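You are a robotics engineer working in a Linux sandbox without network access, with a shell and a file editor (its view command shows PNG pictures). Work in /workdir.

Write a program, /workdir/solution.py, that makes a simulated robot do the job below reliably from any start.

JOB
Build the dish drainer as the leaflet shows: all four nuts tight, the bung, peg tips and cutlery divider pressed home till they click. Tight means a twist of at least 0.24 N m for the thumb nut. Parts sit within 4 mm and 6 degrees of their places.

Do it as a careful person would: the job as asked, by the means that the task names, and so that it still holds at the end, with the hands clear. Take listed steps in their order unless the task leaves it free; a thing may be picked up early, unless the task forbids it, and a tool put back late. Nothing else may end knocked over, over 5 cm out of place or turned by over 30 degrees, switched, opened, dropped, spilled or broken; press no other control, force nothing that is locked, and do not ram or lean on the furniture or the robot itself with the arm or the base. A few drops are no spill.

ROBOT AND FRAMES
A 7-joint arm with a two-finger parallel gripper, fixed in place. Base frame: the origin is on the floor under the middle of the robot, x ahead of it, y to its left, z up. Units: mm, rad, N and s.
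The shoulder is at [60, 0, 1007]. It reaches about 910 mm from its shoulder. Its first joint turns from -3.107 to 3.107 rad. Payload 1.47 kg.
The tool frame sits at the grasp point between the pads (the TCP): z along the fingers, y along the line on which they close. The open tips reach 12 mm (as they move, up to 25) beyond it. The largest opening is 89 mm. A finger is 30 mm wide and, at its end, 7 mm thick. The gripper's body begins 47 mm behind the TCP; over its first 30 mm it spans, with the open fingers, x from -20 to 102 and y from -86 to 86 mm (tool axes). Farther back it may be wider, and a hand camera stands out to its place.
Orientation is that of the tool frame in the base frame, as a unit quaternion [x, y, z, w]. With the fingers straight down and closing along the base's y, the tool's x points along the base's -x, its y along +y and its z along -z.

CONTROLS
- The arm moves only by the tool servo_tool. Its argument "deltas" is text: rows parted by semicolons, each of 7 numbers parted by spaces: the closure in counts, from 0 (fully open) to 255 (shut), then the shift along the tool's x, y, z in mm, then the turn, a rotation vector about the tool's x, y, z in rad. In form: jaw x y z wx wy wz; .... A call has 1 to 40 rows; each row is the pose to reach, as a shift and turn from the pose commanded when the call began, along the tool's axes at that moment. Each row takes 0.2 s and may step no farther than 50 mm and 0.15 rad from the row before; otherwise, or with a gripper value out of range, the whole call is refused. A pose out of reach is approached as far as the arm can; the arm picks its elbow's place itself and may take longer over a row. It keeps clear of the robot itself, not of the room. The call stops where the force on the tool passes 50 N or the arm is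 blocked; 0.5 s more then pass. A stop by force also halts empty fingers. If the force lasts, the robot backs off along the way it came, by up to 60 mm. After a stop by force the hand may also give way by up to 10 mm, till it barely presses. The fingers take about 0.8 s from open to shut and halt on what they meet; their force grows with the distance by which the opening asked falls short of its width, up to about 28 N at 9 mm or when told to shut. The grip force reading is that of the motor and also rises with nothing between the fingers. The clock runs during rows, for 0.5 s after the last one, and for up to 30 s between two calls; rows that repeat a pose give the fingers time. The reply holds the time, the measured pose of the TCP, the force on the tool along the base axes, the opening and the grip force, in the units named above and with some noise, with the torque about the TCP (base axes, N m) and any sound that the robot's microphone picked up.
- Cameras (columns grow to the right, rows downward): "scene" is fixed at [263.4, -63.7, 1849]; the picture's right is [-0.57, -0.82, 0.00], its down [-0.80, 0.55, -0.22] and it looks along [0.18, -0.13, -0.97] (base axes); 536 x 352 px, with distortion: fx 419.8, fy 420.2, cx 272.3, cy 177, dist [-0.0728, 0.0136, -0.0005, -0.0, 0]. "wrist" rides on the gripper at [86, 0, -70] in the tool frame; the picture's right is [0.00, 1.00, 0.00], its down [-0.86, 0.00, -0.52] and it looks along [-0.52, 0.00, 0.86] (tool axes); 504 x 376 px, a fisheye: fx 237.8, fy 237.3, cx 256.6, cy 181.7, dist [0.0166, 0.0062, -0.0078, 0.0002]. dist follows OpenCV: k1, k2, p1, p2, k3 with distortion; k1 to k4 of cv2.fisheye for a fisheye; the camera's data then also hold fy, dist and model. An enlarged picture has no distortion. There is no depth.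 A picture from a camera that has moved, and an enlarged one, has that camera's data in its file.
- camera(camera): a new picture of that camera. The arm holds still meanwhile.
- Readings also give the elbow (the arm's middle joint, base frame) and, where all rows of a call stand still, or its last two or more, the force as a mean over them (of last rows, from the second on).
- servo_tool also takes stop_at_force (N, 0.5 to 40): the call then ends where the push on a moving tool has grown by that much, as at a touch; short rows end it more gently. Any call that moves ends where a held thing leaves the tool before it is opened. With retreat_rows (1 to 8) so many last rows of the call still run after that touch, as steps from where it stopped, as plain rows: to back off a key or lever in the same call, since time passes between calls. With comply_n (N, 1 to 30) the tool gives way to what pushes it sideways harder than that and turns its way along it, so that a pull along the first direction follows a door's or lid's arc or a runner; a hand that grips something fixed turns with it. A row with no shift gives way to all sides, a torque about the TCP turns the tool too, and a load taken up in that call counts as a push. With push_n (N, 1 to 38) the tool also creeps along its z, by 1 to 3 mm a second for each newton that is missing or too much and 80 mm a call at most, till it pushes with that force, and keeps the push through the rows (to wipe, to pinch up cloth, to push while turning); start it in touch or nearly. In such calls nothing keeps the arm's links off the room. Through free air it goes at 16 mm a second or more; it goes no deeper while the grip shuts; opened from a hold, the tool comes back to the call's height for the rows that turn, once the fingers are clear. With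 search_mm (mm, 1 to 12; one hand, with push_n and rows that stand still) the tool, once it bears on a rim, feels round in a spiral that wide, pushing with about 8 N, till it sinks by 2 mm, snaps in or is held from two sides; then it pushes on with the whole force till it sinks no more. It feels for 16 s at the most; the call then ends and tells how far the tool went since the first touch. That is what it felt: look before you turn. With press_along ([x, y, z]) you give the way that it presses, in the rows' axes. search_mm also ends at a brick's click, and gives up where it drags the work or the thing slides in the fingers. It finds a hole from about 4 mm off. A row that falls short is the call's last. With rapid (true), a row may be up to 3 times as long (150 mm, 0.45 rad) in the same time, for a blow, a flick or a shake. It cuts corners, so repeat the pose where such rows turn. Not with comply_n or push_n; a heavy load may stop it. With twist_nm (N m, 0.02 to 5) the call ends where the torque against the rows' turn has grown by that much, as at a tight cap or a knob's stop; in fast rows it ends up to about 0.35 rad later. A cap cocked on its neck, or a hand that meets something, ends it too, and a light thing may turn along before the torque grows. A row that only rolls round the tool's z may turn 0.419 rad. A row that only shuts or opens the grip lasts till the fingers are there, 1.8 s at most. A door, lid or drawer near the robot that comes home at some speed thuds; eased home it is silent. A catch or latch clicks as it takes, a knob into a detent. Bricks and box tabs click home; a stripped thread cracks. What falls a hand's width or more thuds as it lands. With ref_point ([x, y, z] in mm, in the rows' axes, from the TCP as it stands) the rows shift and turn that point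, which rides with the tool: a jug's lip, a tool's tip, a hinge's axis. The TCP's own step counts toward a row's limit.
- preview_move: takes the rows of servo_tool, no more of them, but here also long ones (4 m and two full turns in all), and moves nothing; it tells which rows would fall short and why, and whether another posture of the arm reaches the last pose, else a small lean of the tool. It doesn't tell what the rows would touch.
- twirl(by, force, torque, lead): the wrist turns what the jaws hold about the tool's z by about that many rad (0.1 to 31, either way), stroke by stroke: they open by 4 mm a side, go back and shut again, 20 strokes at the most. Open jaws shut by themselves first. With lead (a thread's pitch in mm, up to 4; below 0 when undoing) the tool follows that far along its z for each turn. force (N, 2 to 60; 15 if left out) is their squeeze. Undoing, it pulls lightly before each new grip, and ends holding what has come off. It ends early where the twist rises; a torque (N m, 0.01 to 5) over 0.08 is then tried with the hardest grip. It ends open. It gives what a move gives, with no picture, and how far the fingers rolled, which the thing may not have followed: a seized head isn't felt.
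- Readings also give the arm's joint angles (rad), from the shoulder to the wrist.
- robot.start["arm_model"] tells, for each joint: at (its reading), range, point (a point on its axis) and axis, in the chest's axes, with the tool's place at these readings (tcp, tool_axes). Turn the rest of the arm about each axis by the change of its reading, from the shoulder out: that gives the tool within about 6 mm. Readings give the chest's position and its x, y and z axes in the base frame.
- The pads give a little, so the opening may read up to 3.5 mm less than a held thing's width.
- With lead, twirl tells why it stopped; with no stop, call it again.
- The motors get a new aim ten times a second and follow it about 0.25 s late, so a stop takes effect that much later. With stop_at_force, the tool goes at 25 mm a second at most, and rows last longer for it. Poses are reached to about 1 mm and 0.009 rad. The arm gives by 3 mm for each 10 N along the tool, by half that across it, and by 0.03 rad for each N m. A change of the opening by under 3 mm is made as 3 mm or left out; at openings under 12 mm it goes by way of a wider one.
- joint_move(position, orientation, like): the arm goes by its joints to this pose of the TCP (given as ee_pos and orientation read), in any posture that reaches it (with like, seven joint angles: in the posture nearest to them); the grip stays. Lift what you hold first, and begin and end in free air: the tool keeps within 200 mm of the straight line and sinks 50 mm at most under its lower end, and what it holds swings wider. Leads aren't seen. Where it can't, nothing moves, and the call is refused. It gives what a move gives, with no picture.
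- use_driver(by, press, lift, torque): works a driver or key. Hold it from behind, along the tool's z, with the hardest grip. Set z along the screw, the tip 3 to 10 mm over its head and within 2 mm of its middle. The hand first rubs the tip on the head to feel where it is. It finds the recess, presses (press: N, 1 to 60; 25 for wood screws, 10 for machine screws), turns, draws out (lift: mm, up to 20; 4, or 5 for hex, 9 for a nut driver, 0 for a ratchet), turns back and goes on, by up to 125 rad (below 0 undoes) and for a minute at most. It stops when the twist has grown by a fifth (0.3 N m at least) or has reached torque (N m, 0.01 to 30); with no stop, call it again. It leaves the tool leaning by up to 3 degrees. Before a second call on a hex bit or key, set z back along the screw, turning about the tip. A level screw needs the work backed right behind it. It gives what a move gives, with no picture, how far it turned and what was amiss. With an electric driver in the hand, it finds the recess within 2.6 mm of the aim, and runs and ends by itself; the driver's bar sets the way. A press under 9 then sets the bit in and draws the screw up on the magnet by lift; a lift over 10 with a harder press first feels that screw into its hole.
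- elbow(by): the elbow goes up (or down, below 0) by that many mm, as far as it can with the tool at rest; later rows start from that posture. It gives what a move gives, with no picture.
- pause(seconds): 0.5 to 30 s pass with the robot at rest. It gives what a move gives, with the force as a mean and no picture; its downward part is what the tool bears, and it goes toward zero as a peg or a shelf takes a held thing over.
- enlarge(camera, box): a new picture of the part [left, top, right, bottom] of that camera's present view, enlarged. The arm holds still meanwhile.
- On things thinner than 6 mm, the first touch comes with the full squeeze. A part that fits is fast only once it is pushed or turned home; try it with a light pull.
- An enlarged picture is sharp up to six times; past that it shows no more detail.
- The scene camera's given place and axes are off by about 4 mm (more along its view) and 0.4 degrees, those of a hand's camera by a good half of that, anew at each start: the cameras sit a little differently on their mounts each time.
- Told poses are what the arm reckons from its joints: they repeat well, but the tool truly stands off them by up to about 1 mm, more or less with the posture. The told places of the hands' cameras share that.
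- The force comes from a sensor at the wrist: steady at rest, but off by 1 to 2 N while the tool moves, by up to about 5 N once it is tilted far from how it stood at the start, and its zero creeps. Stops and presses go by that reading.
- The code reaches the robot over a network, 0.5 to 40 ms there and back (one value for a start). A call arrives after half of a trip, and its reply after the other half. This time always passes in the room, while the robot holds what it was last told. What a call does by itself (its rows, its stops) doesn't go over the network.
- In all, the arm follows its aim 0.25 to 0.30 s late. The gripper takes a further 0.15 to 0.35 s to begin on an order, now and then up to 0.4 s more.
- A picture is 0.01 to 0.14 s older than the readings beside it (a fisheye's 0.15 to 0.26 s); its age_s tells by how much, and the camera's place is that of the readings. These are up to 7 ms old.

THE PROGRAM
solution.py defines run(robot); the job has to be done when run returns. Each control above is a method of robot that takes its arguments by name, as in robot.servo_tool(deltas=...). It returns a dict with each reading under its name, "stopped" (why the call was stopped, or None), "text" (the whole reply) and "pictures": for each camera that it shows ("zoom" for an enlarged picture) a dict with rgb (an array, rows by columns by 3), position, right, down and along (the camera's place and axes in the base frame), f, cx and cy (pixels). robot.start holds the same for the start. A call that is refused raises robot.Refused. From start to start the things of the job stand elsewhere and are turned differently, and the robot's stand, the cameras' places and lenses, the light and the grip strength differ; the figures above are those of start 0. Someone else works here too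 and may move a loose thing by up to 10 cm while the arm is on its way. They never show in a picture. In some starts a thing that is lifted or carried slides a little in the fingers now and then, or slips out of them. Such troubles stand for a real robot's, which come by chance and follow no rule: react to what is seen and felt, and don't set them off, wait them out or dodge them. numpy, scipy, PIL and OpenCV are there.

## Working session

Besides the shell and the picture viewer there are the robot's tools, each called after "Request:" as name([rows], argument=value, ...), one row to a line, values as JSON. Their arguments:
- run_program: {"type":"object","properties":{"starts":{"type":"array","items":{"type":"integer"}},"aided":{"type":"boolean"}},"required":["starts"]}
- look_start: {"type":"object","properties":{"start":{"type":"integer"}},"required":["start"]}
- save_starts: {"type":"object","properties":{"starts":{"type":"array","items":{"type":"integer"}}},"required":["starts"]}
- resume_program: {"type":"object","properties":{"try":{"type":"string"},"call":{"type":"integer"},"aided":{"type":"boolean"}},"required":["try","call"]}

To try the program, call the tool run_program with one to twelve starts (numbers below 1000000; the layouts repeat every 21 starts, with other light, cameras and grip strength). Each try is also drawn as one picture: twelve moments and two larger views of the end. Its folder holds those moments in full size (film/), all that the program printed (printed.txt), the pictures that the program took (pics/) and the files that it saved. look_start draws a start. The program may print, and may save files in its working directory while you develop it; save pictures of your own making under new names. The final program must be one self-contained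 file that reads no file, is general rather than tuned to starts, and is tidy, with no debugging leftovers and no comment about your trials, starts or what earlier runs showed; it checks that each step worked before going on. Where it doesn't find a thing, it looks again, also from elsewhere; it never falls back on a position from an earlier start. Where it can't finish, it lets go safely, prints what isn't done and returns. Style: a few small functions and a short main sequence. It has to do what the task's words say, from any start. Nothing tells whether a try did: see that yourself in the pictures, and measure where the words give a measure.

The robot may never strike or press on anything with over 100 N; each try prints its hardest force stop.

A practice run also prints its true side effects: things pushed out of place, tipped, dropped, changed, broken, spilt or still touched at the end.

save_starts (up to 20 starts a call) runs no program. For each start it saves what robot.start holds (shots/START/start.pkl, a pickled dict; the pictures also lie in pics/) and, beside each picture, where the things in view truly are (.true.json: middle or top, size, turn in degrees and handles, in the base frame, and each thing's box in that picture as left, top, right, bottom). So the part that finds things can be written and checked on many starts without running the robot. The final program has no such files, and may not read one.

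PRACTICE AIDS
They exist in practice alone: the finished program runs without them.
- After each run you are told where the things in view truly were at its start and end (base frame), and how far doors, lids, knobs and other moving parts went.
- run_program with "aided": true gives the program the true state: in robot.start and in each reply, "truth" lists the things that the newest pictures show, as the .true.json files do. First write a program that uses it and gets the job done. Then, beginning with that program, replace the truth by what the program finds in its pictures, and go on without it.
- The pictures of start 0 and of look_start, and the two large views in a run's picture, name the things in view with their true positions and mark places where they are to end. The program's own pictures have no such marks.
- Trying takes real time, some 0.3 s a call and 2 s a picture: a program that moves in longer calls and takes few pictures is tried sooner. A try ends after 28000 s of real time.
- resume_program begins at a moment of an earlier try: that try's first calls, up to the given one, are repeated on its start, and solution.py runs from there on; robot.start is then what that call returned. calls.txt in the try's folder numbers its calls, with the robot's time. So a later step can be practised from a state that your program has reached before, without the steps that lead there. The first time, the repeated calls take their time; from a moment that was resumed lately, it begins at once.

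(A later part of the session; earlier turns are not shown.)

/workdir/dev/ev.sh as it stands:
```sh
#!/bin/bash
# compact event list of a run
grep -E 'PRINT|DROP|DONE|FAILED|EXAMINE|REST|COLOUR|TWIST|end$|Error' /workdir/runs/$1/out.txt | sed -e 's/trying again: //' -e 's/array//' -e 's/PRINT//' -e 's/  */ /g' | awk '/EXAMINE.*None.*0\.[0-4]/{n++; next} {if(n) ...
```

Request:
run_program(starts=[42,46,48,50,52,54,55,56,57,59,60,62])

```text
start 42: the program ran to its end; ended at 456 s after 333 calls; force stops 0; side effects: none; picture: runs/027_start42/film.png
truly, at the start (base frame, mm): dish drainer base middle [542.0, -187.0, 761.0], turned -86.0 degrees; bamboo rail middle [521.0, 47.0, 749.0], turned 11.0 degrees; bamboo rail middle [595.0, 145.0, 749.0], turned 177.0 degrees; plate hoop middle [490.0, -449.0, 795.0], turned -91.0 degrees; plate hoop middle [490.0, -485.0, 795.0], turned -91.0 degrees; plate hoop middle [489.0, -521.0, 795.0], turned -91.0 degrees; plate hoop middle [489.0, -553.0, 795.0], turned -91.0 degrees; plate hoop middle [488.0, -593.0, 795.0], turned -91.0 degrees; glass peg middle [590.0, -461.0, 801.0], turned -91.0 degrees; glass peg middle [589.0, -521.0, 801.0], turned -91.0 degrees; glass peg middle [588.0, -581.0, 801.0], turned -91.0 degrees; cutlery cup middle [586.0, 233.0, 790.0], turned -13.0 degrees; drain bung middle [273.0, -30.0, 753.0], turned 136.0 degrees; thumb nut middle [339.0, -70.0, 748.0], turned -116.0 degrees; thumb nut middle [329.0, -369.0, 748.0], turned -27.0 degrees; thumb nut middle [328.0, -174.0, 748.0], turned -103.0 degrees
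truly, at the end (base frame, mm): dish drainer base middle [542.0, -187.0, 761.0], turned -86.0 degrees; bamboo rail middle [522.0, 47.0, 749.0], turned 11.0 degrees; bamboo rail middle [595.0, 145.0, 749.0], turned 177.0 degrees; plate hoop middle [490.0, -449.0, 795.0], turned -91.0 degrees; plate hoop middle [490.0, -485.0, 795.0], turned -91.0 degrees; plate hoop middle [489.0, -521.0, 795.0], turned -91.0 degrees; plate hoop middle [489.0, -553.0, 795.0], turned -91.0 degrees; plate hoop middle [488.0, -593.0, 795.0], turned -91.0 degrees; glass peg middle [590.0, -461.0, 801.0], turned -91.0 degrees; glass peg middle [589.0, -521.0, 801.0], turned -91.0 degrees; glass peg middle [588.0, -581.0, 801.0], turned -91.0 degrees; cutlery cup middle [586.0, 233.0, 790.0], turned -13.0 degrees; drain bung middle [510.0, -207.0, 767.0], turned 175.0 degrees; thumb nut middle [339.0, -70.0, 748.0], turned -116.0 degrees; thumb nut middle [329.0, -369.0, 748.0], turned -27.0 degrees; thumb nut middle [328.0, -174.0, 748.0], turned -103.0 degrees
trying again: the bung is not as it was
trying again: the rail did not go in
trying again: the rail did not go in
trying again: the rail did not go in
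trying again: the rail did not go in
trying again: the rail did not go in
trying again: the rail did not go in
trying again: the rail did not go in
trying again: the rail did not go in
trying again: the rail did not go in
trying again: the rail did not go in
trying again: the rail did not go in
trying again: the rail did not go in
trying again: the rail did not go in
trying again: the rail did not go in
trying again: the rail did not go in
trying again: the rail did not go in
stopped: the rail could not be fitted; not done: rail, rail, nut, nut, nut, nut, hoop, hoop, hoop, hoop, hoop, peg, peg, peg, tip, tip, tip, cup, divider

start 46: the program ran to its end; ended at 1146 s after 781 calls; force stops 0; side effects: dr cup on the floor; picture: runs/027_start46/film.png
truly, at the start (base frame, mm): dish drainer base middle [417.0, 325.0, 761.0], turned -45.0 degrees; bamboo rail middle [307.0, 674.0, 749.0], turned 39.0 degrees; bamboo rail middle [233.0, 434.0, 749.0], turned 42.0 degrees; plate hoop middle [605.0, 106.0, 795.0], turned -47.0 degrees; plate hoop middle [629.0, 80.0, 795.0], turned -47.0 degrees; plate hoop middle [654.0, 53.0, 795.0], turned -47.0 degrees; plate hoop middle [675.0, 30.0, 795.0], turned -47.0 degrees; plate hoop middle [703.0, 0.0, 795.0], turned -47.0 degrees; glass peg middle [685.0, 167.0, 801.0], turned -47.0 degrees; glass peg middle [725.0, 123.0, 801.0], turned -47.0 degrees; glass peg middle [766.0, 79.0, 801.0], turned -47.0 degrees; cutlery cup middle [57.0, 452.0, 790.0], turned -100.0 degrees; drain bung middle [487.0, 9.0, 753.0], turned 157.0 degrees; thumb nut middle [392.0, 99.0, 748.0], turned -83.0 degrees; thumb nut middle [194.0, 472.0, 748.0], turned -46.0 degrees; thumb nut middle [477.0, 99.0, 748.0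], turned -50.0 degrees
truly, at the end (base frame, mm): dish drainer base middle [417.0, 325.0, 761.0], turned -45.0 degrees; bamboo rail middle [361.0, 269.0, 762.0], turned -45.0 degrees; bamboo rail middle [426.0, 333.0, 762.0], turned -45.0 degrees; plate hoop middle [393.0, 301.0, 804.0], turned -45.0 degrees; plate hoop middle [368.0, 327.0, 804.0], turned -46.0 degrees; plate hoop middle [444.0, 250.0, 804.0], turned -45.0 degrees; plate hoop middle [419.0, 276.0, 804.0], turned -45.0 degrees; plate hoop middle [343.0, 353.0, 804.0], turned -45.0 degrees; glass peg middle [437.0, 410.0, 810.0], turned 29.0 degrees; glass peg middle [387.0, 461.0, 810.0], turned 30.0 degrees; glass peg middle [489.0, 358.0, 810.0], turned -15.0 degrees; cutlery cup middle [-830.0, 20.0, 28.0], turned -173.0 degrees; drain bung middle [406.0, 289.0, 767.0], turned -143.0 degrees; thumb nut middle [341.0, 419.0, 779.0], turned -46.0 degrees; thumb nut middle [445.0, 184.0, 779.0], turned -58.0 degrees; thumb nut middle [509.0, 248.0, 779.0], turned -54.0 degrees
trying again: the nut is not as it was
trying again: the hoop has moved in the fingers
trying again: the hoop has moved in the fingers
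trying again: the hoop has moved in the fingers
trying again: the cup slipped out of the fingers
trying again: no cup is to be seen
trying again: the arm did not get to its goal
trying again: the arm did not get to its goal
trying again: the arm did not get to its goal
trying again: the arm did not get to its goal
trying again: the arm did not get to its goal
trying again: the arm did not get to its goal
trying again: the arm did not get to its goal
trying again: the arm did not get to its goal
trying again: the arm did not get to its goal
trying again: the arm did not get to its goal
trying again: the arm did not get to its goal
trying again: the arm did not get to its goal
trying again: the arm did not get to its goal
trying again: the arm did not get to its goal
trying again: the arm did not get to its goal
trying again: the arm did not get to its goal
trying again: the arm did not get to its goal
trying again: the arm did not get to its goal
stopped: the cup could not be fitted; not done: cup, divider

start 48: the program ran to its end; ended at 1086 s after 758 calls; force stops 0; side effects: none; picture: runs/027_start48/film.png
truly, at the start (base frame, mm): dish drainer base middle [537.0, 259.0, 761.0], turned -44.0 degrees; bamboo rail middle [450.0, 519.0, 749.0], turned -129.0 degrees; bamboo rail middle [313.0, 483.0, 749.0], turned 50.0 degrees; plate hoop middle [681.0, 90.0, 795.0], turned -43.0 degrees; plate hoop middle [707.0, 65.0, 795.0], turned -43.0 degrees; plate hoop middle [733.0, 41.0, 795.0], turned -43.0 degrees; plate hoop middle [756.0, 19.0, 795.0], turned -43.0 degrees; plate hoop middle [786.0, -9.0, 795.0], turned -43.0 degrees; glass peg middle [757.0, 156.0, 801.0], turned -43.0 degrees; glass peg middle [800.0, 115.0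, 801.0], turned -43.0 degrees; glass peg middle [844.0, 74.0, 801.0], turned -43.0 degrees; cutlery cup middle [158.0, 619.0, 790.0], turned 95.0 degrees; drain bung middle [401.0, 130.0, 753.0], turned -14.0 degrees; thumb nut middle [340.0, 355.0, 748.0], turned -57.0 degrees; thumb nut middle [269.0, 223.0, 748.0], turned -62.0 degrees; thumb nut middle [629.0, -38.0, 748.0], turned 162.0 degrees
truly, at the end (base frame, mm): dish drainer base middle [536.0, 258.0, 761.0], turned -44.0 degrees; bamboo rail middle [481.0, 202.0, 762.0], turned 136.0 degrees; bamboo rail middle [544.0, 266.0, 762.0], turned -44.0 degrees; plate hoop middle [487.0, 259.0, 804.0], turned -44.0 degrees; plate hoop middle [460.0, 284.0, 804.0], turned -44.0 degrees; plate hoop middle [513.0, 234.0, 804.0], turned -44.0 degrees; plate hoop middle [537.0, 211.0, 804.0], turned 136.0 degrees; plate hoop middle [564.0, 184.0, 804.0], turned 136.0 degrees; glass peg middle [504.0, 394.0, 810.0], turned 1.0 degrees; glass peg middle [555.0, 343.0, 810.0], turned -59.0 degrees; glass peg middle [607.0, 293.0, 810.0], turned 16.0 degrees; cutlery cup middle [664.0, 238.0, 803.0], turned 5.0 degrees; drain bung middle [526.0, 222.0, 767.0], turned 2.0 degrees; thumb nut middle [396.0, 285.0, 779.0], turned -82.0 degrees; thumb nut middle [568.0, 118.0, 779.0], turned -98.0 degrees; thumb nut middle [631.0, 183.0, 779.0], turned -67.0 degrees
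trying again: the nut did not go in
trying again: the nut did not go in

start 50: the program ran to its end; ended at 1128 s after 781 calls; force stops 0; side effects: none; picture: runs/027_start50/film.png
truly, at the start (base frame, mm): dish drainer base middle [459.0, -183.0, 761.0], turned -89.0 degrees; bamboo rail middle [422.0, 5.0, 749.0], turned 0.0 degrees; bamboo rail middle [531.0, 55.0, 749.0], turned -175.0 degrees; plate hoop middle [416.0, -448.0, 795.0], turned -92.0 degrees; plate hoop middle [414.0, -484.0, 795.0], turned -92.0 degrees; plate hoop middle [413.0, -520.0, 795.0], turned -92.0 degrees; plate hoop middle [411.0, -551.0, 795.0], turned -92.0 degrees; plate hoop middle [410.0, -592.0, 795.0], turned -92.0 degrees; glass peg middle [515.0, -462.0, 801.0], turned -92.0 degrees; glass peg middle [513.0, -522.0, 801.0], turned -92.0 degrees; glass peg middle [510.0, -582.0, 801.0], turned -92.0 degrees; cutlery cup middle [473.0, 187.0, 790.0], turned 100.0 degrees; drain bung middle [239.0, -481.0, 753.0], turned -88.0 degrees; thumb nut middle [259.0, -314.0, 748.0], turned -94.0 degrees; thumb nut middle [294.0, 73.0, 748.0], turned 115.0 degrees; thumb nut middle [237.0, -234.0, 748.0], turned 104.0 degrees
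truly, at the end (base frame, mm): dish drainer base middle [458.0, -183.0, 761.0], turned -89.0 degrees; bamboo rail middle [380.0, -184.0, 762.0], turned -89.0 degrees; bamboo rail middle [469.0, -183.0, 762.0], turned 91.0 degrees; plate hoop middle [424.0, -149.0, 804.0], turned -89.0 degrees; plate hoop middle [423.0, -113.0, 804.0], turned -89.0 degrees; plate hoop middle [426.0, -255.0, 804.0], turned -89.0 degrees; plate hoop middle [426.0, -218.0, 804.0], turned -89.0 degrees; plate hoop middle [425.0, -183.0, 804.0], turned -88.0 degrees; glass peg middle [530.0, -64.0, 810.0], turned -44.0 degrees; glass peg middle [532.0, -135.0, 810.0], turned -74.0 degrees; glass peg middle [533.0, -207.0, 810.0], turned -89.0 degrees; cutlery cup middle [536.0, -287.0, 803.0], turned 12.0 degrees; drain bung middle [425.0, -202.0, 767.0], turned -42.0 degrees; thumb nut middle [382.0, -305.0, 779.0], turned -91.0 degrees; thumb nut middle [377.0, -65.0, 779.0], turned 80.0 degrees; thumb nut middle [467.0, -63.0, 779.0], turned 144.0 degrees
trying again: the bung is not as it was
trying again: the bung is not as it was
trying again: the fingers met something on their way to the rail
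trying again: the nut slipped out of the fingers

start 52: the program ran to its end; ended at 1273 s after 843 calls; force stops 0; side effects: none; picture: runs/027_start52/film.png
truly, at the start (base frame, mm): dish drainer base middle [463.0, -190.0, 761.0], turned -87.0 degrees; bamboo rail middle [481.0, 3.0, 749.0], turned -1.0 degrees; bamboo rail middle [477.0, 107.0, 749.0], turned -6.0 degrees; plate hoop middle [393.0, -461.0, 795.0], turned -87.0 degrees; plate hoop middle [394.0, -497.0, 795.0], turned -87.0 degrees; plate hoop middle [396.0, -533.0, 795.0], turned -87.0 degrees; plate hoop middle [398.0, -564.0, 795.0], turned -87.0 degrees; plate hoop middle [400.0, -605.0, 795.0], turned -87.0 degrees; glass peg middle [493.0, -466.0, 801.0], turned -87.0 degrees; glass peg middle [496.0, -526.0, 801.0], turned -87.0 degrees; glass peg middle [499.0, -585.0, 801.0], turned -87.0 degrees; cutlery cup middle [423.0, 203.0, 790.0], turned -143.0 degrees; drain bung middle [397.0, -665.0, 753.0], turned -26.0 degrees; thumb nut middle [281.0, -165.0, 748.0], turned -163.0 degrees; thumb nut middle [300.0, -386.0, 748.0], turned -49.0 degrees; thumb nut middle [280.0, -60.0, 748.0], turned 33.0 degrees
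truly, at the end (base frame, mm): dish drainer base middle [463.0, -190.0, 761.0], turned -87.0 degrees; bamboo rail middle [475.0, -190.0, 762.0], turned -87.0 degrees; bamboo rail middle [384.0, -194.0, 762.0], turned -87.0 degrees; plate hoop middle [428.0, -156.0, 804.0], turned -87.0 degrees; plate hoop middle [426.0, -120.0, 804.0], turned -87.0 degrees; plate hoop middle [430.0, -192.0, 804.0], turned -87.0 degrees; plate hoop middle [434.0, -264.0, 804.0], turned -87.0 degrees; plate hoop middle [432.0, -228.0, 804.0], turned -87.0 degrees; glass peg middle [535.0, -140.0, 810.0], turned -87.0 degrees; glass peg middle [531.0, -68.0, 810.0], turned -42.0 degrees; glass peg middle [539.0, -212.0, 810.0], turned -72.0 degrees; cutlery cup middle [544.0, -291.0, 803.0], turned 130.0 degrees; drain bung middle [431.0, -210.0, 767.0], turned 38.0 degrees; thumb nut middle [391.0, -314.0, 779.0], turned 133.0 degrees; thumb nut middle [481.0, -309.0, 779.0], turned -4.0 degrees; thumb nut middle [378.0, -74.0, 779.0], turned 30.0 degrees
trying again: the bung is out of reach or hemmed in
trying again: the bung is out of reach or hemmed in
trying again: no bung is to be seen
trying again: the rail did not go in
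trying again: the nut is not as it was
trying again: the nut did not go in

start 54: the program ran to its end; ended at 1584 s after 1076 calls; force stops 0; side effects: none; picture: runs/027_start54/film.png
truly, at the start (base frame, mm): dish drainer base middle [473.0, 411.0, 761.0], turned -53.0 degrees; bamboo rail middle [246.0, 495.0, 749.0], turned -143.0 degrees; bamboo rail middle [226.0, 629.0, 749.0], turned 56.0 degrees; plate hoop middle [597.0, 155.0, 795.0], turned -42.0 degrees; plate hoop middle [623.0, 131.0, 795.0], turned -42.0 degrees; plate hoop middle [650.0, 107.0, 795.0], turned -42.0 degrees; plate hoop middle [673.0, 86.0, 795.0], turned -42.0 degrees; plate hoop middle [703.0, 58.0, 795.0], turned -42.0 degrees; glass peg middle [671.0, 223.0, 801.0], turned -42.0 degrees; glass peg middle [716.0, 182.0, 801.0], turned -42.0 degrees; glass peg middle [760.0, 142.0, 801.0], turned -42.0 degrees; cutlery cup middle [20.0, 637.0, 790.0], turned 66.0 degrees; drain bung middle [503.0, 50.0, 753.0], turned -8.0 degrees; thumb nut middle [258.0, 363.0, 748.0], turned -63.0 degrees; thumb nut middle [470.0, 176.0, 748.0], turned 123.0 degrees; thumb nut middle [381.0, 229.0, 748.0], turned 155.0 degrees
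truly, at the end (base frame, mm): dish drainer base middle [473.0, 411.0, 761.0], turned -53.0 degrees; bamboo rail middle [483.0, 418.0, 762.0], turned -53.0 degrees; bamboo rail middle [411.0, 364.0, 762.0], turned 127.0 degrees; plate hoop middle [447.0, 391.0, 804.0], turned -53.0 degrees; plate hoop middle [425.0, 420.0, 804.0], turned -53.0 degrees; plate hoop middle [490.0, 333.0, 804.0], turned -53.0 degrees; plate hoop middle [469.0, 363.0, 804.0], turned -53.0 degrees; plate hoop middle [404.0, 449.0, 804.0], turned -53.0 degrees; glass peg middle [505.0, 492.0, 810.0], turned 22.0 degrees; glass peg middle [462.0, 549.0, 810.0], turned 22.0 degrees; glass peg middle [548.0, 435.0, 810.0], turned 22.0 degrees; cutlery cup middle [595.0, 371.0, 803.0], turned -32.0 degrees; drain bung middle [457.0, 376.0, 767.0], turned 59.0 degrees; thumb nut middle [482.0, 268.0, 779.0], turned -93.0 degrees; thumb nut middle [554.0, 322.0, 779.0], turned 109.0 degrees; thumb nut middle [339.0, 460.0, 779.0], turned 175.0 degrees
trying again: the rail slipped out of the fingers
trying again: the hoop has moved in the fingers
trying again: the tip slipped out of the fingers
trying again: the tip does not go in as it is held
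trying again: the tip is not as it was
trying again: the tip does not go in as it is held
trying again: the tip is not as it was
trying again: the tip does not go in as it is held
trying again: the tip is not as it was
trying again: the tip does not go in as it is held
trying again: the tip is not as it was
trying again: the tip does not go in as it is held
trying again: the tip is not as it was
trying again: the tip does not go in as it is held
trying again: the tip is not as it was
trying again: the tip slipped out of the fingers

start 55: the program ran to its end; ended at 1047 s after 740 calls; force stops 0; side effects: none; picture: runs/027_start55/film.png
truly, at the start (base frame, mm): dish drainer base middle [466.0, 335.0, 761.0], turned -45.0 degrees; bamboo rail middle [317.0, 470.0, 749.0], turned 47.0 degrees; bamboo rail middle [230.0, 529.0, 749.0], turned 35.0 degrees; plate hoop middle [615.0, 109.0, 795.0], turned -52.0 degrees; plate hoop middle [638.0, 81.0, 795.0], turned -52.0 degrees; plate hoop middle [660.0, 53.0, 795.0], turned -52.0 degrees; plate hoop middle [679.0, 28.0, 795.0], turned -52.0 degrees; plate hoop middle [705.0, -4.0, 795.0], turned -52.0 degrees; glass peg middle [700.0, 164.0, 801.0], turned -52.0 degrees; glass peg middle [737.0, 117.0, 801.0], turned -52.0 degrees; glass peg middle [774.0, 69.0, 801.0], turned -52.0 degrees; cutlery cup middle [190.0, 629.0, 790.0], turned -149.0 degrees; drain bung middle [363.0, 121.0, 753.0], turned -159.0 degrees; thumb nut middle [536.0, 126.0, 748.0], turned -54.0 degrees; thumb nut middle [313.0, 166.0, 748.0], turned -66.0 degrees; thumb nut middle [305.0, 232.0, 748.0], turned 73.0 degrees
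truly, at the end (base frame, mm): dish drainer base middle [466.0, 334.0, 761.0], turned -45.0 degrees; bamboo rail middle [410.0, 278.0, 762.0], turned -45.0 degrees; bamboo rail middle [474.0, 343.0, 762.0], turned -45.0 degrees; plate hoop middle [442.0, 311.0, 804.0], turned -45.0 degrees; plate hoop middle [416.0, 337.0, 804.0], turned -45.0 degrees; plate hoop middle [494.0, 260.0, 804.0], turned -45.0 degrees; plate hoop middle [466.0, 288.0, 804.0], turned -45.0 degrees; plate hoop middle [392.0, 361.0, 804.0], turned -44.0 degrees; glass peg middle [434.0, 470.0, 810.0], turned 15.0 degrees; glass peg middle [485.0, 419.0, 810.0], turned 16.0 degrees; glass peg middle [536.0, 369.0, 810.0], turned -60.0 degrees; cutlery cup middle [593.0, 312.0, 803.0], turned 136.0 degrees; drain bung middle [455.0, 298.0, 767.0], turned -143.0 degrees; thumb nut middle [496.0, 194.0, 779.0], turned -168.0 degrees; thumb nut middle [389.0, 427.0, 779.0], turned -58.0 degrees; thumb nut middle [559.0, 258.0, 779.0], turned 55.0 degrees
trying again: the fingers missed the tip

start 56: the program ran to its end; ended at 318 s after 234 calls; force stops 0; side effects: none; picture: runs/027_start56/film.png
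truly, at the start (base frame, mm): dish drainer base middle [457.0, 316.0, 761.0], turned -45.0 degrees; bamboo rail middle [262.0, 384.0, 749.0], turned -134.0 degrees; bamboo rail middle [60.0, 590.0, 749.0], turned 124.0 degrees; plate hoop middle [645.0, 91.0, 795.0], turned -53.0 degrees; plate hoop middle [667.0, 62.0, 795.0], turned -53.0 degrees; plate hoop middle [689.0, 34.0, 795.0], turned -53.0 degrees; plate hoop middle [708.0, 9.0, 795.0], turned -53.0 degrees; plate hoop middle [732.0, -23.0, 795.0], turned -53.0 degrees; glass peg middle [730.0, 144.0, 801.0], turned -53.0 degrees; glass peg middle [767.0, 96.0, 801.0], turned -53.0 degrees; glass peg middle [803.0, 49.0, 801.0], turned -53.0 degrees; cutlery cup middle [376.0, 622.0, 790.0], turned 32.0 degrees; drain bung middle [636.0, 198.0, 753.0], turned -74.0 degrees; thumb nut middle [315.0, 215.0, 748.0], turned -37.0 degrees; thumb nut middle [513.0, 76.0, 748.0], turned 132.0 degrees; thumb nut middle [430.0, 35.0, 748.0], turned 29.0 degrees
truly, at the end (base frame, mm): dish drainer base middle [457.0, 316.0, 761.0], turned -45.0 degrees; bamboo rail middle [271.0, 376.0, 749.0], turned -132.0 degrees; bamboo rail middle [466.0, 324.0, 762.0], turned -45.0 degrees; plate hoop middle [645.0, 91.0, 795.0], turned -53.0 degrees; plate hoop middle [667.0, 62.0, 795.0], turned -53.0 degrees; plate hoop middle [689.0, 34.0, 795.0], turned -53.0 degrees; plate hoop middle [708.0, 9.0, 795.0], turned -53.0 degrees; plate hoop middle [732.0, -23.0, 795.0], turned -53.0 degrees; glass peg middle [730.0, 144.0, 801.0], turned -53.0 degrees; glass peg middle [767.0, 96.0, 801.0], turned -53.0 degrees; glass peg middle [803.0, 49.0, 801.0], turned -53.0 degrees; cutlery cup middle [376.0, 622.0,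 790.0], turned 32.0 degrees; drain bung middle [447.0, 280.0, 767.0], turned -155.0 degrees; thumb nut middle [315.0, 215.0, 748.0], turned -37.0 degrees; thumb nut middle [513.0, 76.0, 748.0], turned 132.0 degrees; thumb nut middle [430.0, 35.0, 748.0], turned 29.0 degrees
trying again: the bung is not as it was
trying again: the rail slipped out of the fingers
trying again: the fingers met something on their way to the rail
trying again: the rail is out of reach or hemmed in
trying again: the rail is out of reach or hemmed in
trying again: the rail is out of reach or hemmed in
trying again: the rail is out of reach or hemmed in
trying again: the rail is out of reach or hemmed in
trying again: the rail is out of reach or hemmed in
trying again: the rail is out of reach or hemmed in
trying again: the rail is out of reach or hemmed in
trying again: the rail is out of reach or hemmed in
trying again: the rail is out of reach or hemmed in
trying again: the rail is out of reach or hemmed in
trying again: the rail is out of reach or hemmed in
trying again: the rail is out of reach or hemmed in
trying again: the rail is out of reach or hemmed in
trying again: the rail is out of reach or hemmed in
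trying again: the rail is out of reach or hemmed in
trying again: the rail is out of reach or hemmed in
trying again: the rail is out of reach or hemmed in
stopped: the rail could not be fitted; not done: rail, nut, nut, nut, nut, hoop, hoop, hoop, hoop, hoop, peg, peg, peg, tip, tip, tip, cup, divider

start 57: the program ran to its end; ended at 1695 s after 1017 calls; force stops 0; side effects: none; picture: runs/027_start57/film.png
truly, at the start (base frame, mm): dish drainer base middle [540.0, -102.0, 761.0], turned -83.0 degrees; bamboo rail middle [421.0, 99.0, 749.0], turned 0.0 degrees; bamboo rail middle [519.0, 157.0, 749.0], turned -6.0 degrees; plate hoop middle [502.0, -340.0, 795.0], turned -94.0 degrees; plate hoop middle [500.0, -376.0, 795.0], turned -94.0 degrees; plate hoop middle [498.0, -412.0, 795.0], turned -94.0 degrees; plate hoop middle [496.0, -444.0, 795.0], turned -94.0 degrees; plate hoop middle [493.0, -484.0, 795.0], turned -94.0 degrees; glass peg middle [601.0, -357.0, 801.0], turned -94.0 degrees; glass peg middle [598.0, -416.0, 801.0], turned -94.0 degrees; glass peg middle [594.0, -476.0, 801.0], turned -94.0 degrees; cutlery cup middle [597.0, 325.0, 790.0], turned -132.0 degrees; drain bung middle [309.0, -414.0, 753.0], turned 22.0 degrees; thumb nut middle [361.0, 265.0, 748.0], turned -12.0 degrees; thumb nut middle [373.0, -93.0, 748.0], turned 160.0 degrees; thumb nut middle [345.0, -227.0, 748.0], turned 176.0 degrees
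truly, at the end (base frame, mm): dish drainer base middle [539.0, -101.0, 761.0], turned -83.0 degrees; bamboo rail middle [461.0, -111.0, 762.0], turned -83.0 degrees; bamboo rail middle [551.0, -100.0, 762.0], turned -83.0 degrees; plate hoop middle [506.0, -105.0, 804.0], turned -83.0 degrees; plate hoop middle [502.0, -70.0, 804.0], turned -83.0 degrees; plate hoop middle [514.0, -175.0, 804.0], turned -83.0 degrees; plate hoop middle [510.0, -141.0, 804.0], turned -83.0 degrees; plate hoop middle [497.0, -35.0, 804.0], turned -83.0 degrees; glass peg middle [607.0, -46.0, 810.0], turned -98.0 degrees; glass peg middle [598.0, 25.0, 810.0], turned -20.0 degrees; glass peg middle [616.0, -118.0, 810.0], turned -82.0 degrees; cutlery cup middle [669.0, 17.0, 768.0], turned -175.0 degrees; drain bung middle [508.0, -123.0, 767.0], turned 74.0 degrees; thumb nut middle [476.0, -230.0, 779.0], turned -88.0 degrees; thumb nut middle [565.0, -219.0, 779.0], turned 146.0 degrees; thumb nut middle [536.0, 20.0, 779.0], turned 134.0 degrees
trying again: the rail slipped out of the fingers
trying again: the nut slipped out of the fingers
trying again: the nut is not as it was
trying again: the hoop has moved in the fingers
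trying again: the cup slipped out of the fingers
trying again: the cup is out of reach or hemmed in
trying again: the cup is out of reach or hemmed in
trying again: the cup is out of reach or hemmed in
trying again: the cup is out of reach or hemmed in
trying again: the cup is out of reach or hemmed in
trying again: the cup is out of reach or hemmed in
trying again: the cup is out of reach or hemmed in
trying again: the cup is out of reach or hemmed in
trying again: the cup is out of reach or hemmed in
trying again: the cup is out of reach or hemmed in
trying again: the cup is out of reach or hemmed in
trying again: the cup is out of reach or hemmed in
trying again: the cup is out of reach or hemmed in
trying again: the cup is out of reach or hemmed in
trying again: the cup is out of reach or hemmed in
trying again: the cup is out of reach or hemmed in
trying again: the cup is out of reach or hemmed in
trying again: the cup is out of reach or hemmed in
trying again: the cup is out of reach or hemmed in
stopped: the cup could not be fitted; not done: cup, divider

start 59: the program crashed; ended at 815 s after 417 calls; force stops 0; side effects: dr rail0 is still touched; picture: runs/027_start59/film.png
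truly, at the start (base frame, mm): dish drainer base middle [454.0, -186.0, 761.0], turned -89.0 degrees; bamboo rail middle [422.0, 5.0, 749.0], turned 0.0 degrees; bamboo rail middle [381.0, 95.0, 749.0], turned 3.0 degrees; plate hoop middle [384.0, -495.0, 795.0], turned -88.0 degrees; plate hoop middle [385.0, -531.0, 795.0], turned -88.0 degrees; plate hoop middle [387.0, -567.0, 795.0], turned -88.0 degrees; plate hoop middle [388.0, -598.0, 795.0], turned -88.0 degrees; plate hoop middle [390.0, -639.0, 795.0], turned -88.0 degrees; glass peg middle [484.0, -500.0, 801.0], turned -88.0 degrees; glass peg middle [487.0, -560.0, 801.0], turned -88.0 degrees; glass peg middle [489.0, -620.0, 801.0], turned -88.0 degrees; cutlery cup middle [537.0, 180.0, 790.0], turned -70.0 degrees; drain bung middle [237.0, -687.0, 753.0], turned -8.0 degrees; thumb nut middle [250.0, -97.0, 748.0], turned -95.0 degrees; thumb nut middle [247.0, -256.0, 748.0], turned 44.0 degrees; thumb nut middle [262.0, -149.0, 748.0], turned 78.0 degrees
truly, at the end (base frame, mm): dish drainer base middle [454.0, -186.0, 761.0], turned -89.0 degrees; bamboo rail middle [465.0, -150.0, 801.0], turned -89.0 degrees; bamboo rail middle [380.0, 95.0, 749.0], turned 3.0 degrees; plate hoop middle [384.0, -495.0, 795.0], turned -88.0 degrees; plate hoop middle [385.0, -531.0, 795.0], turned -88.0 degrees; plate hoop middle [387.0, -567.0, 795.0], turned -88.0 degrees; plate hoop middle [388.0, -598.0, 795.0], turned -88.0 degrees; plate hoop middle [390.0, -639.0, 795.0], turned -88.0 degrees; glass peg middle [484.0, -500.0, 801.0], turned -88.0 degrees; glass peg middle [487.0, -560.0, 801.0], turned -88.0 degrees; glass peg middle [489.0, -620.0, 801.0], turned -88.0 degrees; cutlery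 cup middle [537.0, 180.0, 790.0], turned -70.0 degrees; drain bung middle [422.0, -204.0, 767.0], turned 38.0 degrees; thumb nut middle [250.0, -97.0, 748.0], turned -95.0 degrees; thumb nut middle [247.0, -256.0, 748.0], turned 44.0 degrees; thumb nut middle [262.0, -149.0, 748.0], turned 78.0 degrees
trying again: the bung is not as it was
trying again: the bung has moved in the fingers
trying again: the rail is not as it was
trying again: the rail slipped out of the fingers
trying again: the rail does not go in as it is held
trying again: the rail is out of reach or hemmed in
trying again: the rail is out of reach or hemmed in
trying again: the rail is not as it was
trying again: the rail is not as it was
trying again: the rail is not as it was
trying again: the rail is out of reach or hemmed in
trying again: the rail did not go in
trying again: the rail did not go in
trying again: the rail did not go in
trying again: the rail did not go in
Traceback (most recent call last):
  File "solution.py", line 1801, in run
    _scene[0]=robot.start.get('pictures',{}).get('scene'); _run2(robot)
                                                           ~~~~~^^^^^^^
  File "solution.py", line 1783, in run
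    try: _run(Rec(robot))
         ~~~~^^^^^^^^^^^^
  File "solution.py", line 1731, in run
    build(bench, step)
    ~~~~~^^^^^^^^^^^^^
  File "solution.py", line 1812, in g
    r=f(*a,**k)
  File "solution.py", line 1705, in build
    set_down(bench)
    ~~~~~~~~^^^^^^^
  File "solution.py", line 1665, in set_down
    cost, rest = best_rest(bench, held.kind, inv(held.pose), bench.room())
                 ~~~~~~~~~^^^^^^^^^^^^^^^^^^^^^^^^^^^^^^^^^^^^^^^^^^^^^^^^
  File "solution.py", line 1813, in g
    if after: after(r,time.process_time()-t,*a)
              ~~~~~^^^^^^^^^^^^^^^^^^^^^^^^^^^^
  File "solution.py", line 1834, in <lambda>
    _wrap('best_rest',lambda r,t,*a:sys._getframe(2).f_code.co_name=='set_down' and P('   REST %.1f'%r[0],r[1][:3,3].round(),'lean %.0f'%np.degrees(lean(r[1])),'polar',to_polar(r[1]@a[2])[[1,3,4,5]]))
                                                                                                          ~~~~^^^^^^
TypeError: 'NoneType' object is not subscriptable

start 60: the program ran to its end; ended at 1010 s after 720 calls; force stops 0; side effects: none; picture: runs/027_start60/film.png
truly, at the start (base frame, mm): dish drainer base middle [546.0, 94.0, 761.0], turned 91.0 degrees; bamboo rail middle [496.0, 296.0, 749.0], turned 6.0 degrees; bamboo rail middle [698.0, 394.0, 749.0], turned -6.0 degrees; plate hoop middle [608.0, -175.0, 795.0], turned -106.0 degrees; plate hoop middle [598.0, -210.0, 795.0], turned -106.0 degrees; plate hoop middle [588.0, -245.0, 795.0], turned -106.0 degrees; plate hoop middle [580.0, -275.0, 795.0], turned -106.0 degrees; plate hoop middle [569.0, -314.0, 795.0], turned -106.0 degrees; glass peg middle [701.0, -211.0, 801.0], turned -106.0 degrees; glass peg middle [685.0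, -269.0, 801.0], turned -106.0 degrees; glass peg middle [669.0, -327.0, 801.0], turned -106.0 degrees; cutlery cup middle [347.0, 547.0, 790.0], turned -93.0 degrees; drain bung middle [321.0, -297.0, 753.0], turned -147.0 degrees; thumb nut middle [385.0, 179.0, 748.0], turned -125.0 degrees; thumb nut middle [507.0, 395.0, 748.0], turned 133.0 degrees; thumb nut middle [345.0, 28.0, 748.0], turned -95.0 degrees
truly, at the end (base frame, mm): dish drainer base middle [545.0, 93.0, 761.0], turned 92.0 degrees; bamboo rail middle [533.0, 93.0, 762.0], turned 91.0 degrees; bamboo rail middle [623.0, 95.0, 762.0], turned 92.0 degrees; plate hoop middle [578.0, 92.0, 804.0], turned -88.0 degrees; plate hoop middle [579.0, 58.0, 804.0], turned -88.0 degrees; plate hoop middle [577.0, 166.0, 804.0], turned -88.0 degrees; plate hoop middle [578.0, 130.0, 804.0], turned -89.0 degrees; plate hoop middle [580.0, 25.0, 804.0], turned -88.0 degrees; glass peg middle [469.0, 117.0, 810.0], turned -44.0 degrees; glass peg middle [473.0, -27.0, 810.0], turned -28.0 degrees; glass peg middle [471.0, 45.0, 810.0], turned -28.0 degrees; cutlery cup middle [466.0, 197.0, 803.0], turned -106.0 degrees; drain bung middle [578.0, 112.0, 767.0], turned -86.0 degrees; thumb nut middle [530.0, 213.0, 779.0], turned -114.0 degrees; thumb nut middle [626.0, -25.0, 779.0], turned 83.0 degrees; thumb nut middle [536.0, -27.0, 779.0], turned -101.0 degrees

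start 62: the program ran to its end; ended at 1136 s after 780 calls; force stops 0; side effects: none; picture: runs/027_start62/film.png
truly, at the start (base frame, mm): dish drainer base middle [473.0, -45.0, 761.0], turned -90.0 degrees; bamboo rail middle [488.0, 161.0, 749.0], turned 1.0 degrees; bamboo rail middle [505.0, 266.0, 749.0], turned -1.0 degrees; plate hoop middle [456.0, -329.0, 795.0], turned -91.0 degrees; plate hoop middle [455.0, -365.0, 795.0], turned -91.0 degrees; plate hoop middle [455.0, -401.0, 795.0], turned -91.0 degrees; plate hoop middle [454.0, -432.0, 795.0], turned -91.0 degrees; plate hoop middle [453.0, -472.0, 795.0], turned -91.0 degrees; glass peg middle [556.0, -340.0, 801.0], turned -91.0 degrees; glass peg middle [555.0, -400.0, 801.0], turned -91.0 degrees; glass peg middle [553.0, -460.0, 801.0], turned -91.0 degrees; cutlery cup middle [471.0, 346.0, 790.0], turned 164.0 degrees; drain bung middle [309.0, -94.0, 753.0], turned 101.0 degrees; thumb nut middle [306.0, -18.0, 748.0], turned -97.0 degrees; thumb nut middle [320.0, -244.0, 748.0], turned 147.0 degrees; thumb nut middle [434.0, -246.0, 748.0], turned 33.0 degrees
truly, at the end (base frame, mm): dish drainer base middle [472.0, -46.0, 761.0], turned -90.0 degrees; bamboo rail middle [484.0, -46.0, 762.0], turned -90.0 degrees; bamboo rail middle [394.0, -45.0, 762.0], turned 90.0 degrees; plate hoop middle [439.0, -46.0, 804.0], turned -90.0 degrees; plate hoop middle [440.0, -10.0, 804.0], turned -90.0 degrees; plate hoop middle [440.0, -115.0, 804.0], turned -91.0 degrees; plate hoop middle [440.0, -82.0, 804.0], turned -90.0 degrees; plate hoop middle [440.0, 26.0, 804.0], turned -90.0 degrees; glass peg middle [547.0, 72.0, 810.0], turned -16.0 degrees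; glass peg middle [547.0, 0.0, 810.0], turned -31.0 degrees; glass peg middle [547.0, -72.0, 810.0], turned -90.0 degrees; cutlery cup middle [546.0, -153.0, 803.0], turned 59.0 degrees; drain bung middle [439.0, -63.0, 767.0], turned 101.0 degrees; thumb nut middle [393.0, -165.0, 779.0], turned -135.0 degrees; thumb nut middle [483.0, -166.0, 779.0], turned -156.0 degrees; thumb nut middle [485.0, 74.0, 779.0], turned -47.0 degrees
looking again: the arm did not get to its goal
trying again: the nut is not as it was
```

```bash
cd /workdir; cat dev/show.sh dev/around.sh; for s in 42 46 56 57 59; do echo "== $s"; dev/ev.sh 027_start$s | head -24; done
```

```text
#!/bin/bash
# compact log: show.sh run [from] [to]
f=runs/$1/out.txt; [ -f $f ] || f=$(ls -d runs/$1*|tail -1)/out.txt
awk -v a=${2:-0} -v b=${3:-99999} '{ if (match($0,/^\[[0-9]+/)) n=substr($0,2,RLENGTH-1)+0; if (n>=a && n<=b) print }' $f | grep -v ' pause ' | sed -e 's/the force on the tool changed by as much as was asked.*/F!/' -e 's/ J[-0-9.,]*//' | cut -c1-${W:-260}
#!/bin/bash
# around.sh run pattern nth before after
d=$(ls -d runs/$1|tail -1); n=$(grep "$2" $d/out.txt | sed -n "${3}p" | sed -e 's/^\[\([0-9]*\).*/\1/')
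W=${W:-170} dev/show.sh $1 $((n-$4)) $((n+$5)) | sed -E -e 's/servo ([0-9]+) ([0-9]+) [-0-9. e]* (\{|>)/s\1 \2 \3/' -e 's/ T [-0-9.]*//' 
== 42
   (1 None)
[44 84] the bung is not as it was
[99 178] the rail did not go in
[109 189] the rail did not go in
[119 200] the rail did not go in
[130 212] the rail did not go in
[132 213] REST 2.1 [486. 40. 740.] lean 0 polar [428.92 -0.11 -0. -0.04]
[162 253] the rail did not go in
[173 265] the rail did not go in
[184 276] the rail did not go in
[194 287] the rail did not go in
[196 288] REST 2.0 [487. 40. 740.] lean 0 polar [429.5 -0.11 0. -0.03]
[226 329] the rail did not go in
[236 340] the rail did not go in
[246 351] the rail did not go in
[256 361] the rail did not go in
[258 362] REST 2.1 [487. 40. 740.] lean 0 polar [429.57 -0.11 -0. -0.05]
[288 403] the rail did not go in
[299 415] the rail did not go in
[310 426] the rail did not go in
[321 438] the rail did not go in
[323 439] REST 2.0 [487. 40. 740.] lean 0 polar [429.6 -0.11 -0. -0.03]
[331 453] stopped: the rail could not be fitted; not done: rail, rail, nut, nut, nut, nut, hoop, hoop, hoop, hoop, 
[333 456] end
== 46
[173 262] TWIST 0.37
   (1 None)
[196 294] the nut is not as it was
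[263 408] TWIST 0.37
[318 489] TWIST 0.36
[374 575] TWIST 0.35
[425 656] the hoop has moved in the fingers
[432 666] the hoop has moved in the fingers
[491 752] the hoop has moved in the fingers
[709 1053] the cup slipped out of the fingers
[719 1063] no cup is to be seen
[746 1113] the arm did not get to its goal
[748 1116] the arm did not get to its goal
[750 1118] the arm did not get to its goal
[752 1119] the arm did not get to its goal
[754 1121] the arm did not get to its goal
[756 1123] the arm did not get to its goal
[758 1125] the arm did not get to its goal
[760 1126] the arm did not get to its goal
[762 1128] the arm did not get to its goal
[764 1130] the arm did not get to its goal
[766 1132] the arm did not get to its goal
[768 1134] the arm did not get to its goal
[770 1136] the arm did not get to its goal
== 56
   (1 None)
[46 78] the bung is not as it was
[121 194] the rail slipped out of the fingers
[130 202] the fingers met something on their way to the rail
[130 202] the rail is out of reach or hemmed in
[137 208] the rail is out of reach or hemmed in
[143 215] the rail is out of reach or hemmed in
[149 222] the rail is out of reach or hemmed in
[155 228] the rail is out of reach or hemmed in
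[161 235] the rail is out of reach or hemmed in
[167 242] the rail is out of reach or hemmed in
[173 248] the rail is out of reach or hemmed in
[179 255] the rail is out of reach or hemmed in
[185 262] the rail is out of reach or hemmed in
[191 268] the rail is out of reach or hemmed in
[197 275] the rail is out of reach or hemmed in
[203 281] the rail is out of reach or hemmed in
[209 288] the rail is out of reach or hemmed in
[215 295] the rail is out of reach or hemmed in
[221 302] the rail is out of reach or hemmed in
[227 308] the rail is out of reach or hemmed in
[233 315] the rail is out of reach or hemmed in
[233 315] stopped: the rail could not be fitted; not done: rail, nut, nut, nut, nut, hoop, hoop, hoop, hoop, hoop, 
[234 318] end
== 57
[70 111] the rail slipped out of the fingers
[136 203] the nut slipped out of the fingers
[151 222] COLOUR nut 0.65 of 135
[151 222] EXAMINE nut [ 262. -355.] (([ 268.5, -354.1, 752.6]), 'lean 90', True) 15.9s ('0.78', [89, 90])
[151 222] the nut is not as it was
[214 344] TWIST 0.43
[274 433] TWIST 0.34
[332 518] TWIST 0.36
[391 604] TWIST 0.39
[520 795] the hoop has moved in the fingers
[712 1059] the cup slipped out of the fingers
[727 1074] COLOUR cup 0.77 of 764
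[727 1074] EXAMINE cup [666. 15.] (([663.9, 67.1, 768.1]), 'lean 90', True) 18.3s ('0.83', [279, 280])
[727 1074] the cup is out of reach or hemmed in
[743 1108] COLOUR cup 0.79 of 764
[743 1108] EXAMINE cup [665. 19.] (([663.9, 67.1, 768.1]), 'lean 90', True) 17.8s ('0.82', [335, 336])
[743 1108] the cup is out of reach or hemmed in
[759 1142] COLOUR cup 0.78 of 764
[759 1142] EXAMINE cup [665. 18.] (([663.8, 66.8, 768. ]), 'lean 90', True) 17.1s ('0.83', [391, 392])
[759 1142] the cup is out of reach or hemmed in
[775 1176] COLOUR cup 0.79 of 764
[775 1176] EXAMINE cup [666. 19.] (([664.1, 67. , 767.9]), 'lean 90', True) 17.7s ('0.83', [447, 448])
[775 1176] the cup is out of reach or hemmed in
[791 1210] COLOUR cup 0.79 of 764
== 59
[45 79] COLOUR bung 0.87 of 182
[45 79] EXAMINE bung [ 242. -699.] (([ 236.5, -687.8, 740.1]), 'lean 0', False) 18.6s ('0.81', [63, 64])
[45 79] the bung is not as it was
[62 119] the bung has moved in the fingers
[96 153] COLOUR rail 0.66 of 232
[96 153] EXAMINE rail [422. 9.] (([329.6, 19.2, 757.6]), 'lean 108', True) 15.4s ('0.64', [111, 112])
[96 153] the rail is not as it was
[108 182] the rail slipped out of the fingers
[121 196] REST 102.0 [381. 95. 775.] lean 108 polar [333.42 0.21 -0. -0. ]
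[130 209] the rail does not go in as it is held
[145 224] COLOUR rail 0.28 of 217
[145 224] EXAMINE rail [363. 97.] (([370.3, 88.7, 753.5]), 'lean 66', True) 14.9s ('0.66', [157, 158])
[145 224] the rail is out of reach or hemmed in
[151 244] the rail is out of reach or hemmed in
[165 265] COLOUR rail 0.25 of 216
[165 265] EXAMINE rail [363. 97.] None 15.7s ('0.67', [195, 196])
   (4 None)
[212 379] COLOUR rail 0.51 of 217
[212 379] EXAMINE rail [359. 83.] (([369.2, 83.4, 751.9]), 'lean 70', True) 15.4s ('0.54', [367, 368])
[212 379] the rail is not as it was
   (5 None)
[273 527] COLOUR rail 0.33 of 215
[273 527] EXAMINE rail [369. 94.] (([368.8, 88.3, 753. ]), 'lean 66', True) 15.8s ('0.67', [575, 576])
[273 527] the rail is not as it was
```

```bash
cd /workdir; W=200 dev/show.sh 027_start42 74 122 | sed -E -e 's/servo ([0-9]+) ([0-9]+) /s\1 \2 /' | cut -c1-200
```

```text
[74 148]    s2 255 3.59 -0.197 -19.6 0 0 -0  > 511.2 -206.8 788.8 F -0.2 0.2 0.4 T -0.01 w 14.8
[75 150]    s1 179 0 0 0 0 0 0  > 511.2 -206.8 788.7 F -0.1 -0.1 0.2 T 0.0 w 26.8
[76 151]    s3 179 0.25 -0.128 -34 0 0 -0  > 510.6 -207.3 822.9 F -0.2 -0.3 0.0 T 0.0 w 26.8
[78 152]    fit inspect BUNG [74] 0.88 at [ 510.28 -207.37  754.11] d [-0.09 -0.05 -0.09] [-0.12  0.03  0.  ] 0.1s
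[78 152] STATE step 1 rail
[78 152]    chose rail [485.  40. 740.] polar [427.27  -0.1    0.     0.  ] at [ 0.  0. 28.] 0.2s
[79 154]    s2 179 0.535 -0.262 -67.4 -0 0 0  > 511.0 -206.6 890.3 F -0.2 -0.4 -0.2 T 0.0 w 26.8
[80 156]    s8 163 -132 -211 -0.224 -0.0012 -0.0089 -0.651  > 485.3 40.5 889.6 F -0.1 -0.2 0.0 T -0.01 w 32.0
[82 157]    stock gone [] lack [] [75] 0.4s
[82 157]    chose rail [486.  40. 740.] polar [427.99  -0.11  -0.     0.  ] at [ 0.  0. 28.] 0.2s
[83 159]    s5 163 0.589 0.0712 96.8 -0 -0 -0.0025  > 486.3 40.6 793.0 F -0.3 0.0 0.2 T 0.0 w 32.0
[85 160]    fit sight RAIL [76] 0.70 at [486.18  39.83 740.2 ] d [ 0.08 -0.32  0.  ] [-0.   -0.    0.01] 0.1s
[86 161]    s1 163 0.0688 0.355 4.94 -0 0 -0.0012  > 486.1 40.1 788.6 F -0.3 -0.3 0.1 T 0.0 w 32.0
[87 162]    s4 163 0 -0 19.5 0 0 0 {'stop_at_force': 8} > 486.6 40.0 768.9 F 0.0 -0.2 0.4 T -0.01 w 32.0
[88 164]    s1 255 0 0 0 0 0 0  > 486.3 40.0 768.6 F -0.1 -0.2 0.1 T -0.01 w 24.0
[89 165]    s3 255 0 0 -24 0 0 0  > 486.2 40.1 793.0 F 0.0 -0.1 -0.8 T -0.01 w 24.0
[90 167]    s9 255 0 0 -118 0 -0 0  > 486.8 40.0 910.1 F 0.0 -0.1 -0.6 T -0.02 w 24.0
[91 171]    s17 255 21.3 235 77.6 0.0018 -0.0013 1.7  > 554.6 -186.8 832.8 F -0.2 -0.3 -0.7 T 0.0 w 24.0
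[93 172]    fit sight_fixture BASE [77] 0.79 at [ 541.83 -186.68  739.9 ] d [ 0.13  0.3  -0.3 ] [-0.02 -0.05 -0.02] 0.2s
[94 173]    s1 255 -0.267 0.0349 2.03 0.0009 -0.0006 0.0012  > 554.3 -186.3 830.4 F -0.2 -0.2 -0.7 T 0.0 w 24.0
[96 174]    fit sight_held RAIL [78] 0.63 at [ 554.25 -186.74  802.  ] d [-0.16 -0.53 -0.3 ] [ 0.13 -0.06  0.19] 0.1s
[96 174]    fit sight_held RAIL [79] 0.65 at [ 554.19 -186.24  801.06] d [-0.22 -0.03 -1.24] [ 0.12 -0.09  0.19] 0.0s
[96 174]    fit sight_held RAIL [80] 0.65 at [ 554.22 -186.62  801.33] d [-0.19 -0.41 -0.97] [ 0.12 -0.27  0.19] 0.2s
[97 175]    s1 255 -0.586 -0.0701 15.7 -0.0013 -0.0017 0.0042  > 553.7 -185.3 814.8 F -0.3 -0.2 -0.5 T 0.0 w 24.0
[98 177]    s4 255 0.0249 -0.0159 8 0 0 0 {'stop_at_force': 6} > 554.3 -185.5 807.9 F 0.0 0.2 1.5 T 0.0 w 24.0
[99 178]    s5 255 -0.0405 0.0259 -13 0 0 0 {'stop_at_force': 12} > 554.6 -185.6 820.3 F -0.1 -0.2 -0.8 T 0.0 w 24.0
[99 178] PRINT trying again: the rail did not go in
[100 180]    s7 255 -0.281 0.18 -90.3 0 -0 0  > 554.3 -185.2 910.8 F -0.1 -0.1 -1.0 T -0.01 w 24.0
[101 182]    s4 255 0.241 -0.154 77.3 -0 -0 -0  > 554.2 -185.7 833.2 F 0.2 -0.3 -0.5 T 0.0 w 24.0
[103 183]    fit sight_fixture BASE [81] 0.77 at [ 541.97 -186.79  739.89] d [ 0.14 -0.11 -0.31] [-0.01 -0.07  0.01] 0.2s
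[104 184]    s1 255 0.236 -0.146 2 0.0007 -0.0005 -0.0007  > 554.1 -185.3 830.2 F -0.3 -0.2 -0.6 T 0.0 w 24.0
[106 185]    fit sight_held RAIL [82] 0.64 at [ 554.02 -185.78  801.61] d [ 0.01  0.02 -0.19] [-0.   -0.75 -0.13] 0.1s
[106 185]    fit sight_held RAIL [83] 0.64 at [ 554.02 -185.96  801.54] d [ 0.02 -0.16 -0.27] [ 0.   -0.84 -0.13] 0.0s
[106 185]    fit sight_held RAIL [84] 0.64 at [ 554.   -185.67  801.27] d [-0.    0.12 -0.53] [-0.   -0.82 -0.13] 0.2s
[107 186]    s1 255 0.458 0.0162 15.7 0.0007 -0.0136 -0.003  > 553.9 -186.2 814.7 F -0.2 0.0 -0.7 T -0.01 w 24.0
[108 188]    s5 255 0.13 -0.0157 8 -0 -0 -0 {'stop_at_force': 6} > 554.7 -186.5 808.1 F -0.4 0.3 1.6 T -0.04 w 24.0
[109 189]    s5 255 -0.211 0.0255 -13 -0 -0 -0 {'stop_at_force': 12} > 554.1 -186.7 820.1 F -0.1 -0.2 -0.8 T -0.01 w 24.0
[109 189] PRINT trying again: the rail did not go in
[110 191]    s7 255 -1.46 0.177 -90.1 0 -0 0  > 553.7 -186.3 910.3 F 0.0 -0.2 -0.8 T -0.01 w 24.0
[111 193]    s4 255 1.25 -0.151 77.1 -0 0 -0  > 554.3 -186.1 833.1 F -0.1 -0.1 -0.7 T 0.0 w 24.0
[113 194]    fit sight_fixture BASE [85] 0.78 at [ 541.79 -186.5   740.1 ] d [-0.18  0.29 -0.1 ] [ 0.01 -0.03 -0.01] 0.2s
[114 195]    s1 255 0.144 0.0674 2.09 0.0005 0.0007 -0.0012  > 554.0 -186.0 830.8 F -0.2 -0.3 -0.7 T -0.01 w 24.0
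[116 196]    fit sight_held RAIL [86] 0.63 at [ 553.75 -185.77  802.15] d [-0.06  0.12 -0.05] [ 0.03 -0.79 -0.05] 0.1s
[116 196]    fit sight_held RAIL [87] 0.63 at [ 553.77 -186.06  802.33] d [-0.04 -0.18  0.12] [ 0.04 -0.91 -0.05] 0.0s
[116 196]    fit sight_held RAIL [88] 0.65 at [ 553.75 -185.88  801.94] d [-0.05  0.   -0.27] [ 0.03 -1.16 -0.05] 0.2s
[117 197]    s1 255 0.44 -0.0893 15.9 -0.0004 -0.0131 -0.0112  > 554.6 -186.2 815.2 F -0.2 -0.2 -0.7 T -0.01 w 24.0
[118 198]    s4 255 0.241 -0.0205 8 -0 0 0 {'stop_at_force': 6} > 554.4 -186.5 808.4 F -0.2 0.0 1.6 T -0.01 w 24.0
[119 200]    s5 255 -0.383 0.0327 -12.7 -0 0 0 {'stop_at_force': 12} > 554.3 -185.5 820.2 F -0.2 -0.1 -0.7 T -0.01 w 24.0
[119 200] PRINT trying again: the rail did not go in
[120 202]    s7 255 -2.72 0.232 -90.3 -0 -0 0  > 553.6 -186.1 910.1 F -0.1 -0.2 -0.7 T -0.01 w 24.0
[121 204]    s4 255 2.32 -0.192 77 0.0003 -0 0.009  > 554.1 -186.2 832.8 F -0.2 -0.1 -0.6 T 0.0 w 24.0
```

```bash
cd /workdir; cat dev/tile.py; cd runs/027_start42/fits; python3 /workdir/dev/tile.py /tmp/a.png 2 1.6 076.jpg 077.jpg 078.jpg 081.jpg
```

```text
import sys, cv2, numpy as np
out=sys.argv[1]; cols=int(sys.argv[2]); sc=float(sys.argv[3])
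ims=[]
for f in sys.argv[4:]:
    im=cv2.imread(f)
    im=cv2.resize(im,None,fx=sc,fy=sc,interpolation=cv2.INTER_CUBIC if sc>1 else cv2.INTER_AREA)
    cv2.putText(im,f.split('/')[-1][:-4],(3,14),0,0.45,(0,255,255),1)
    ims.append(im)
H=max(i.shape[0] for i in ims);W=max(i.shape[1] for i in ims)
ims=[np.pad(i,((0,H-i.shape[0]),(0,W-i.shape[1]),(0,0))) for i in ims]
while len(ims)%cols: ims.append(np.zeros_like(ims[0]))
cv2.imwrite(out,np.vstack([np.hstack(ims[i:i+cols]) for i in range(0,len(ims),cols)]))
```

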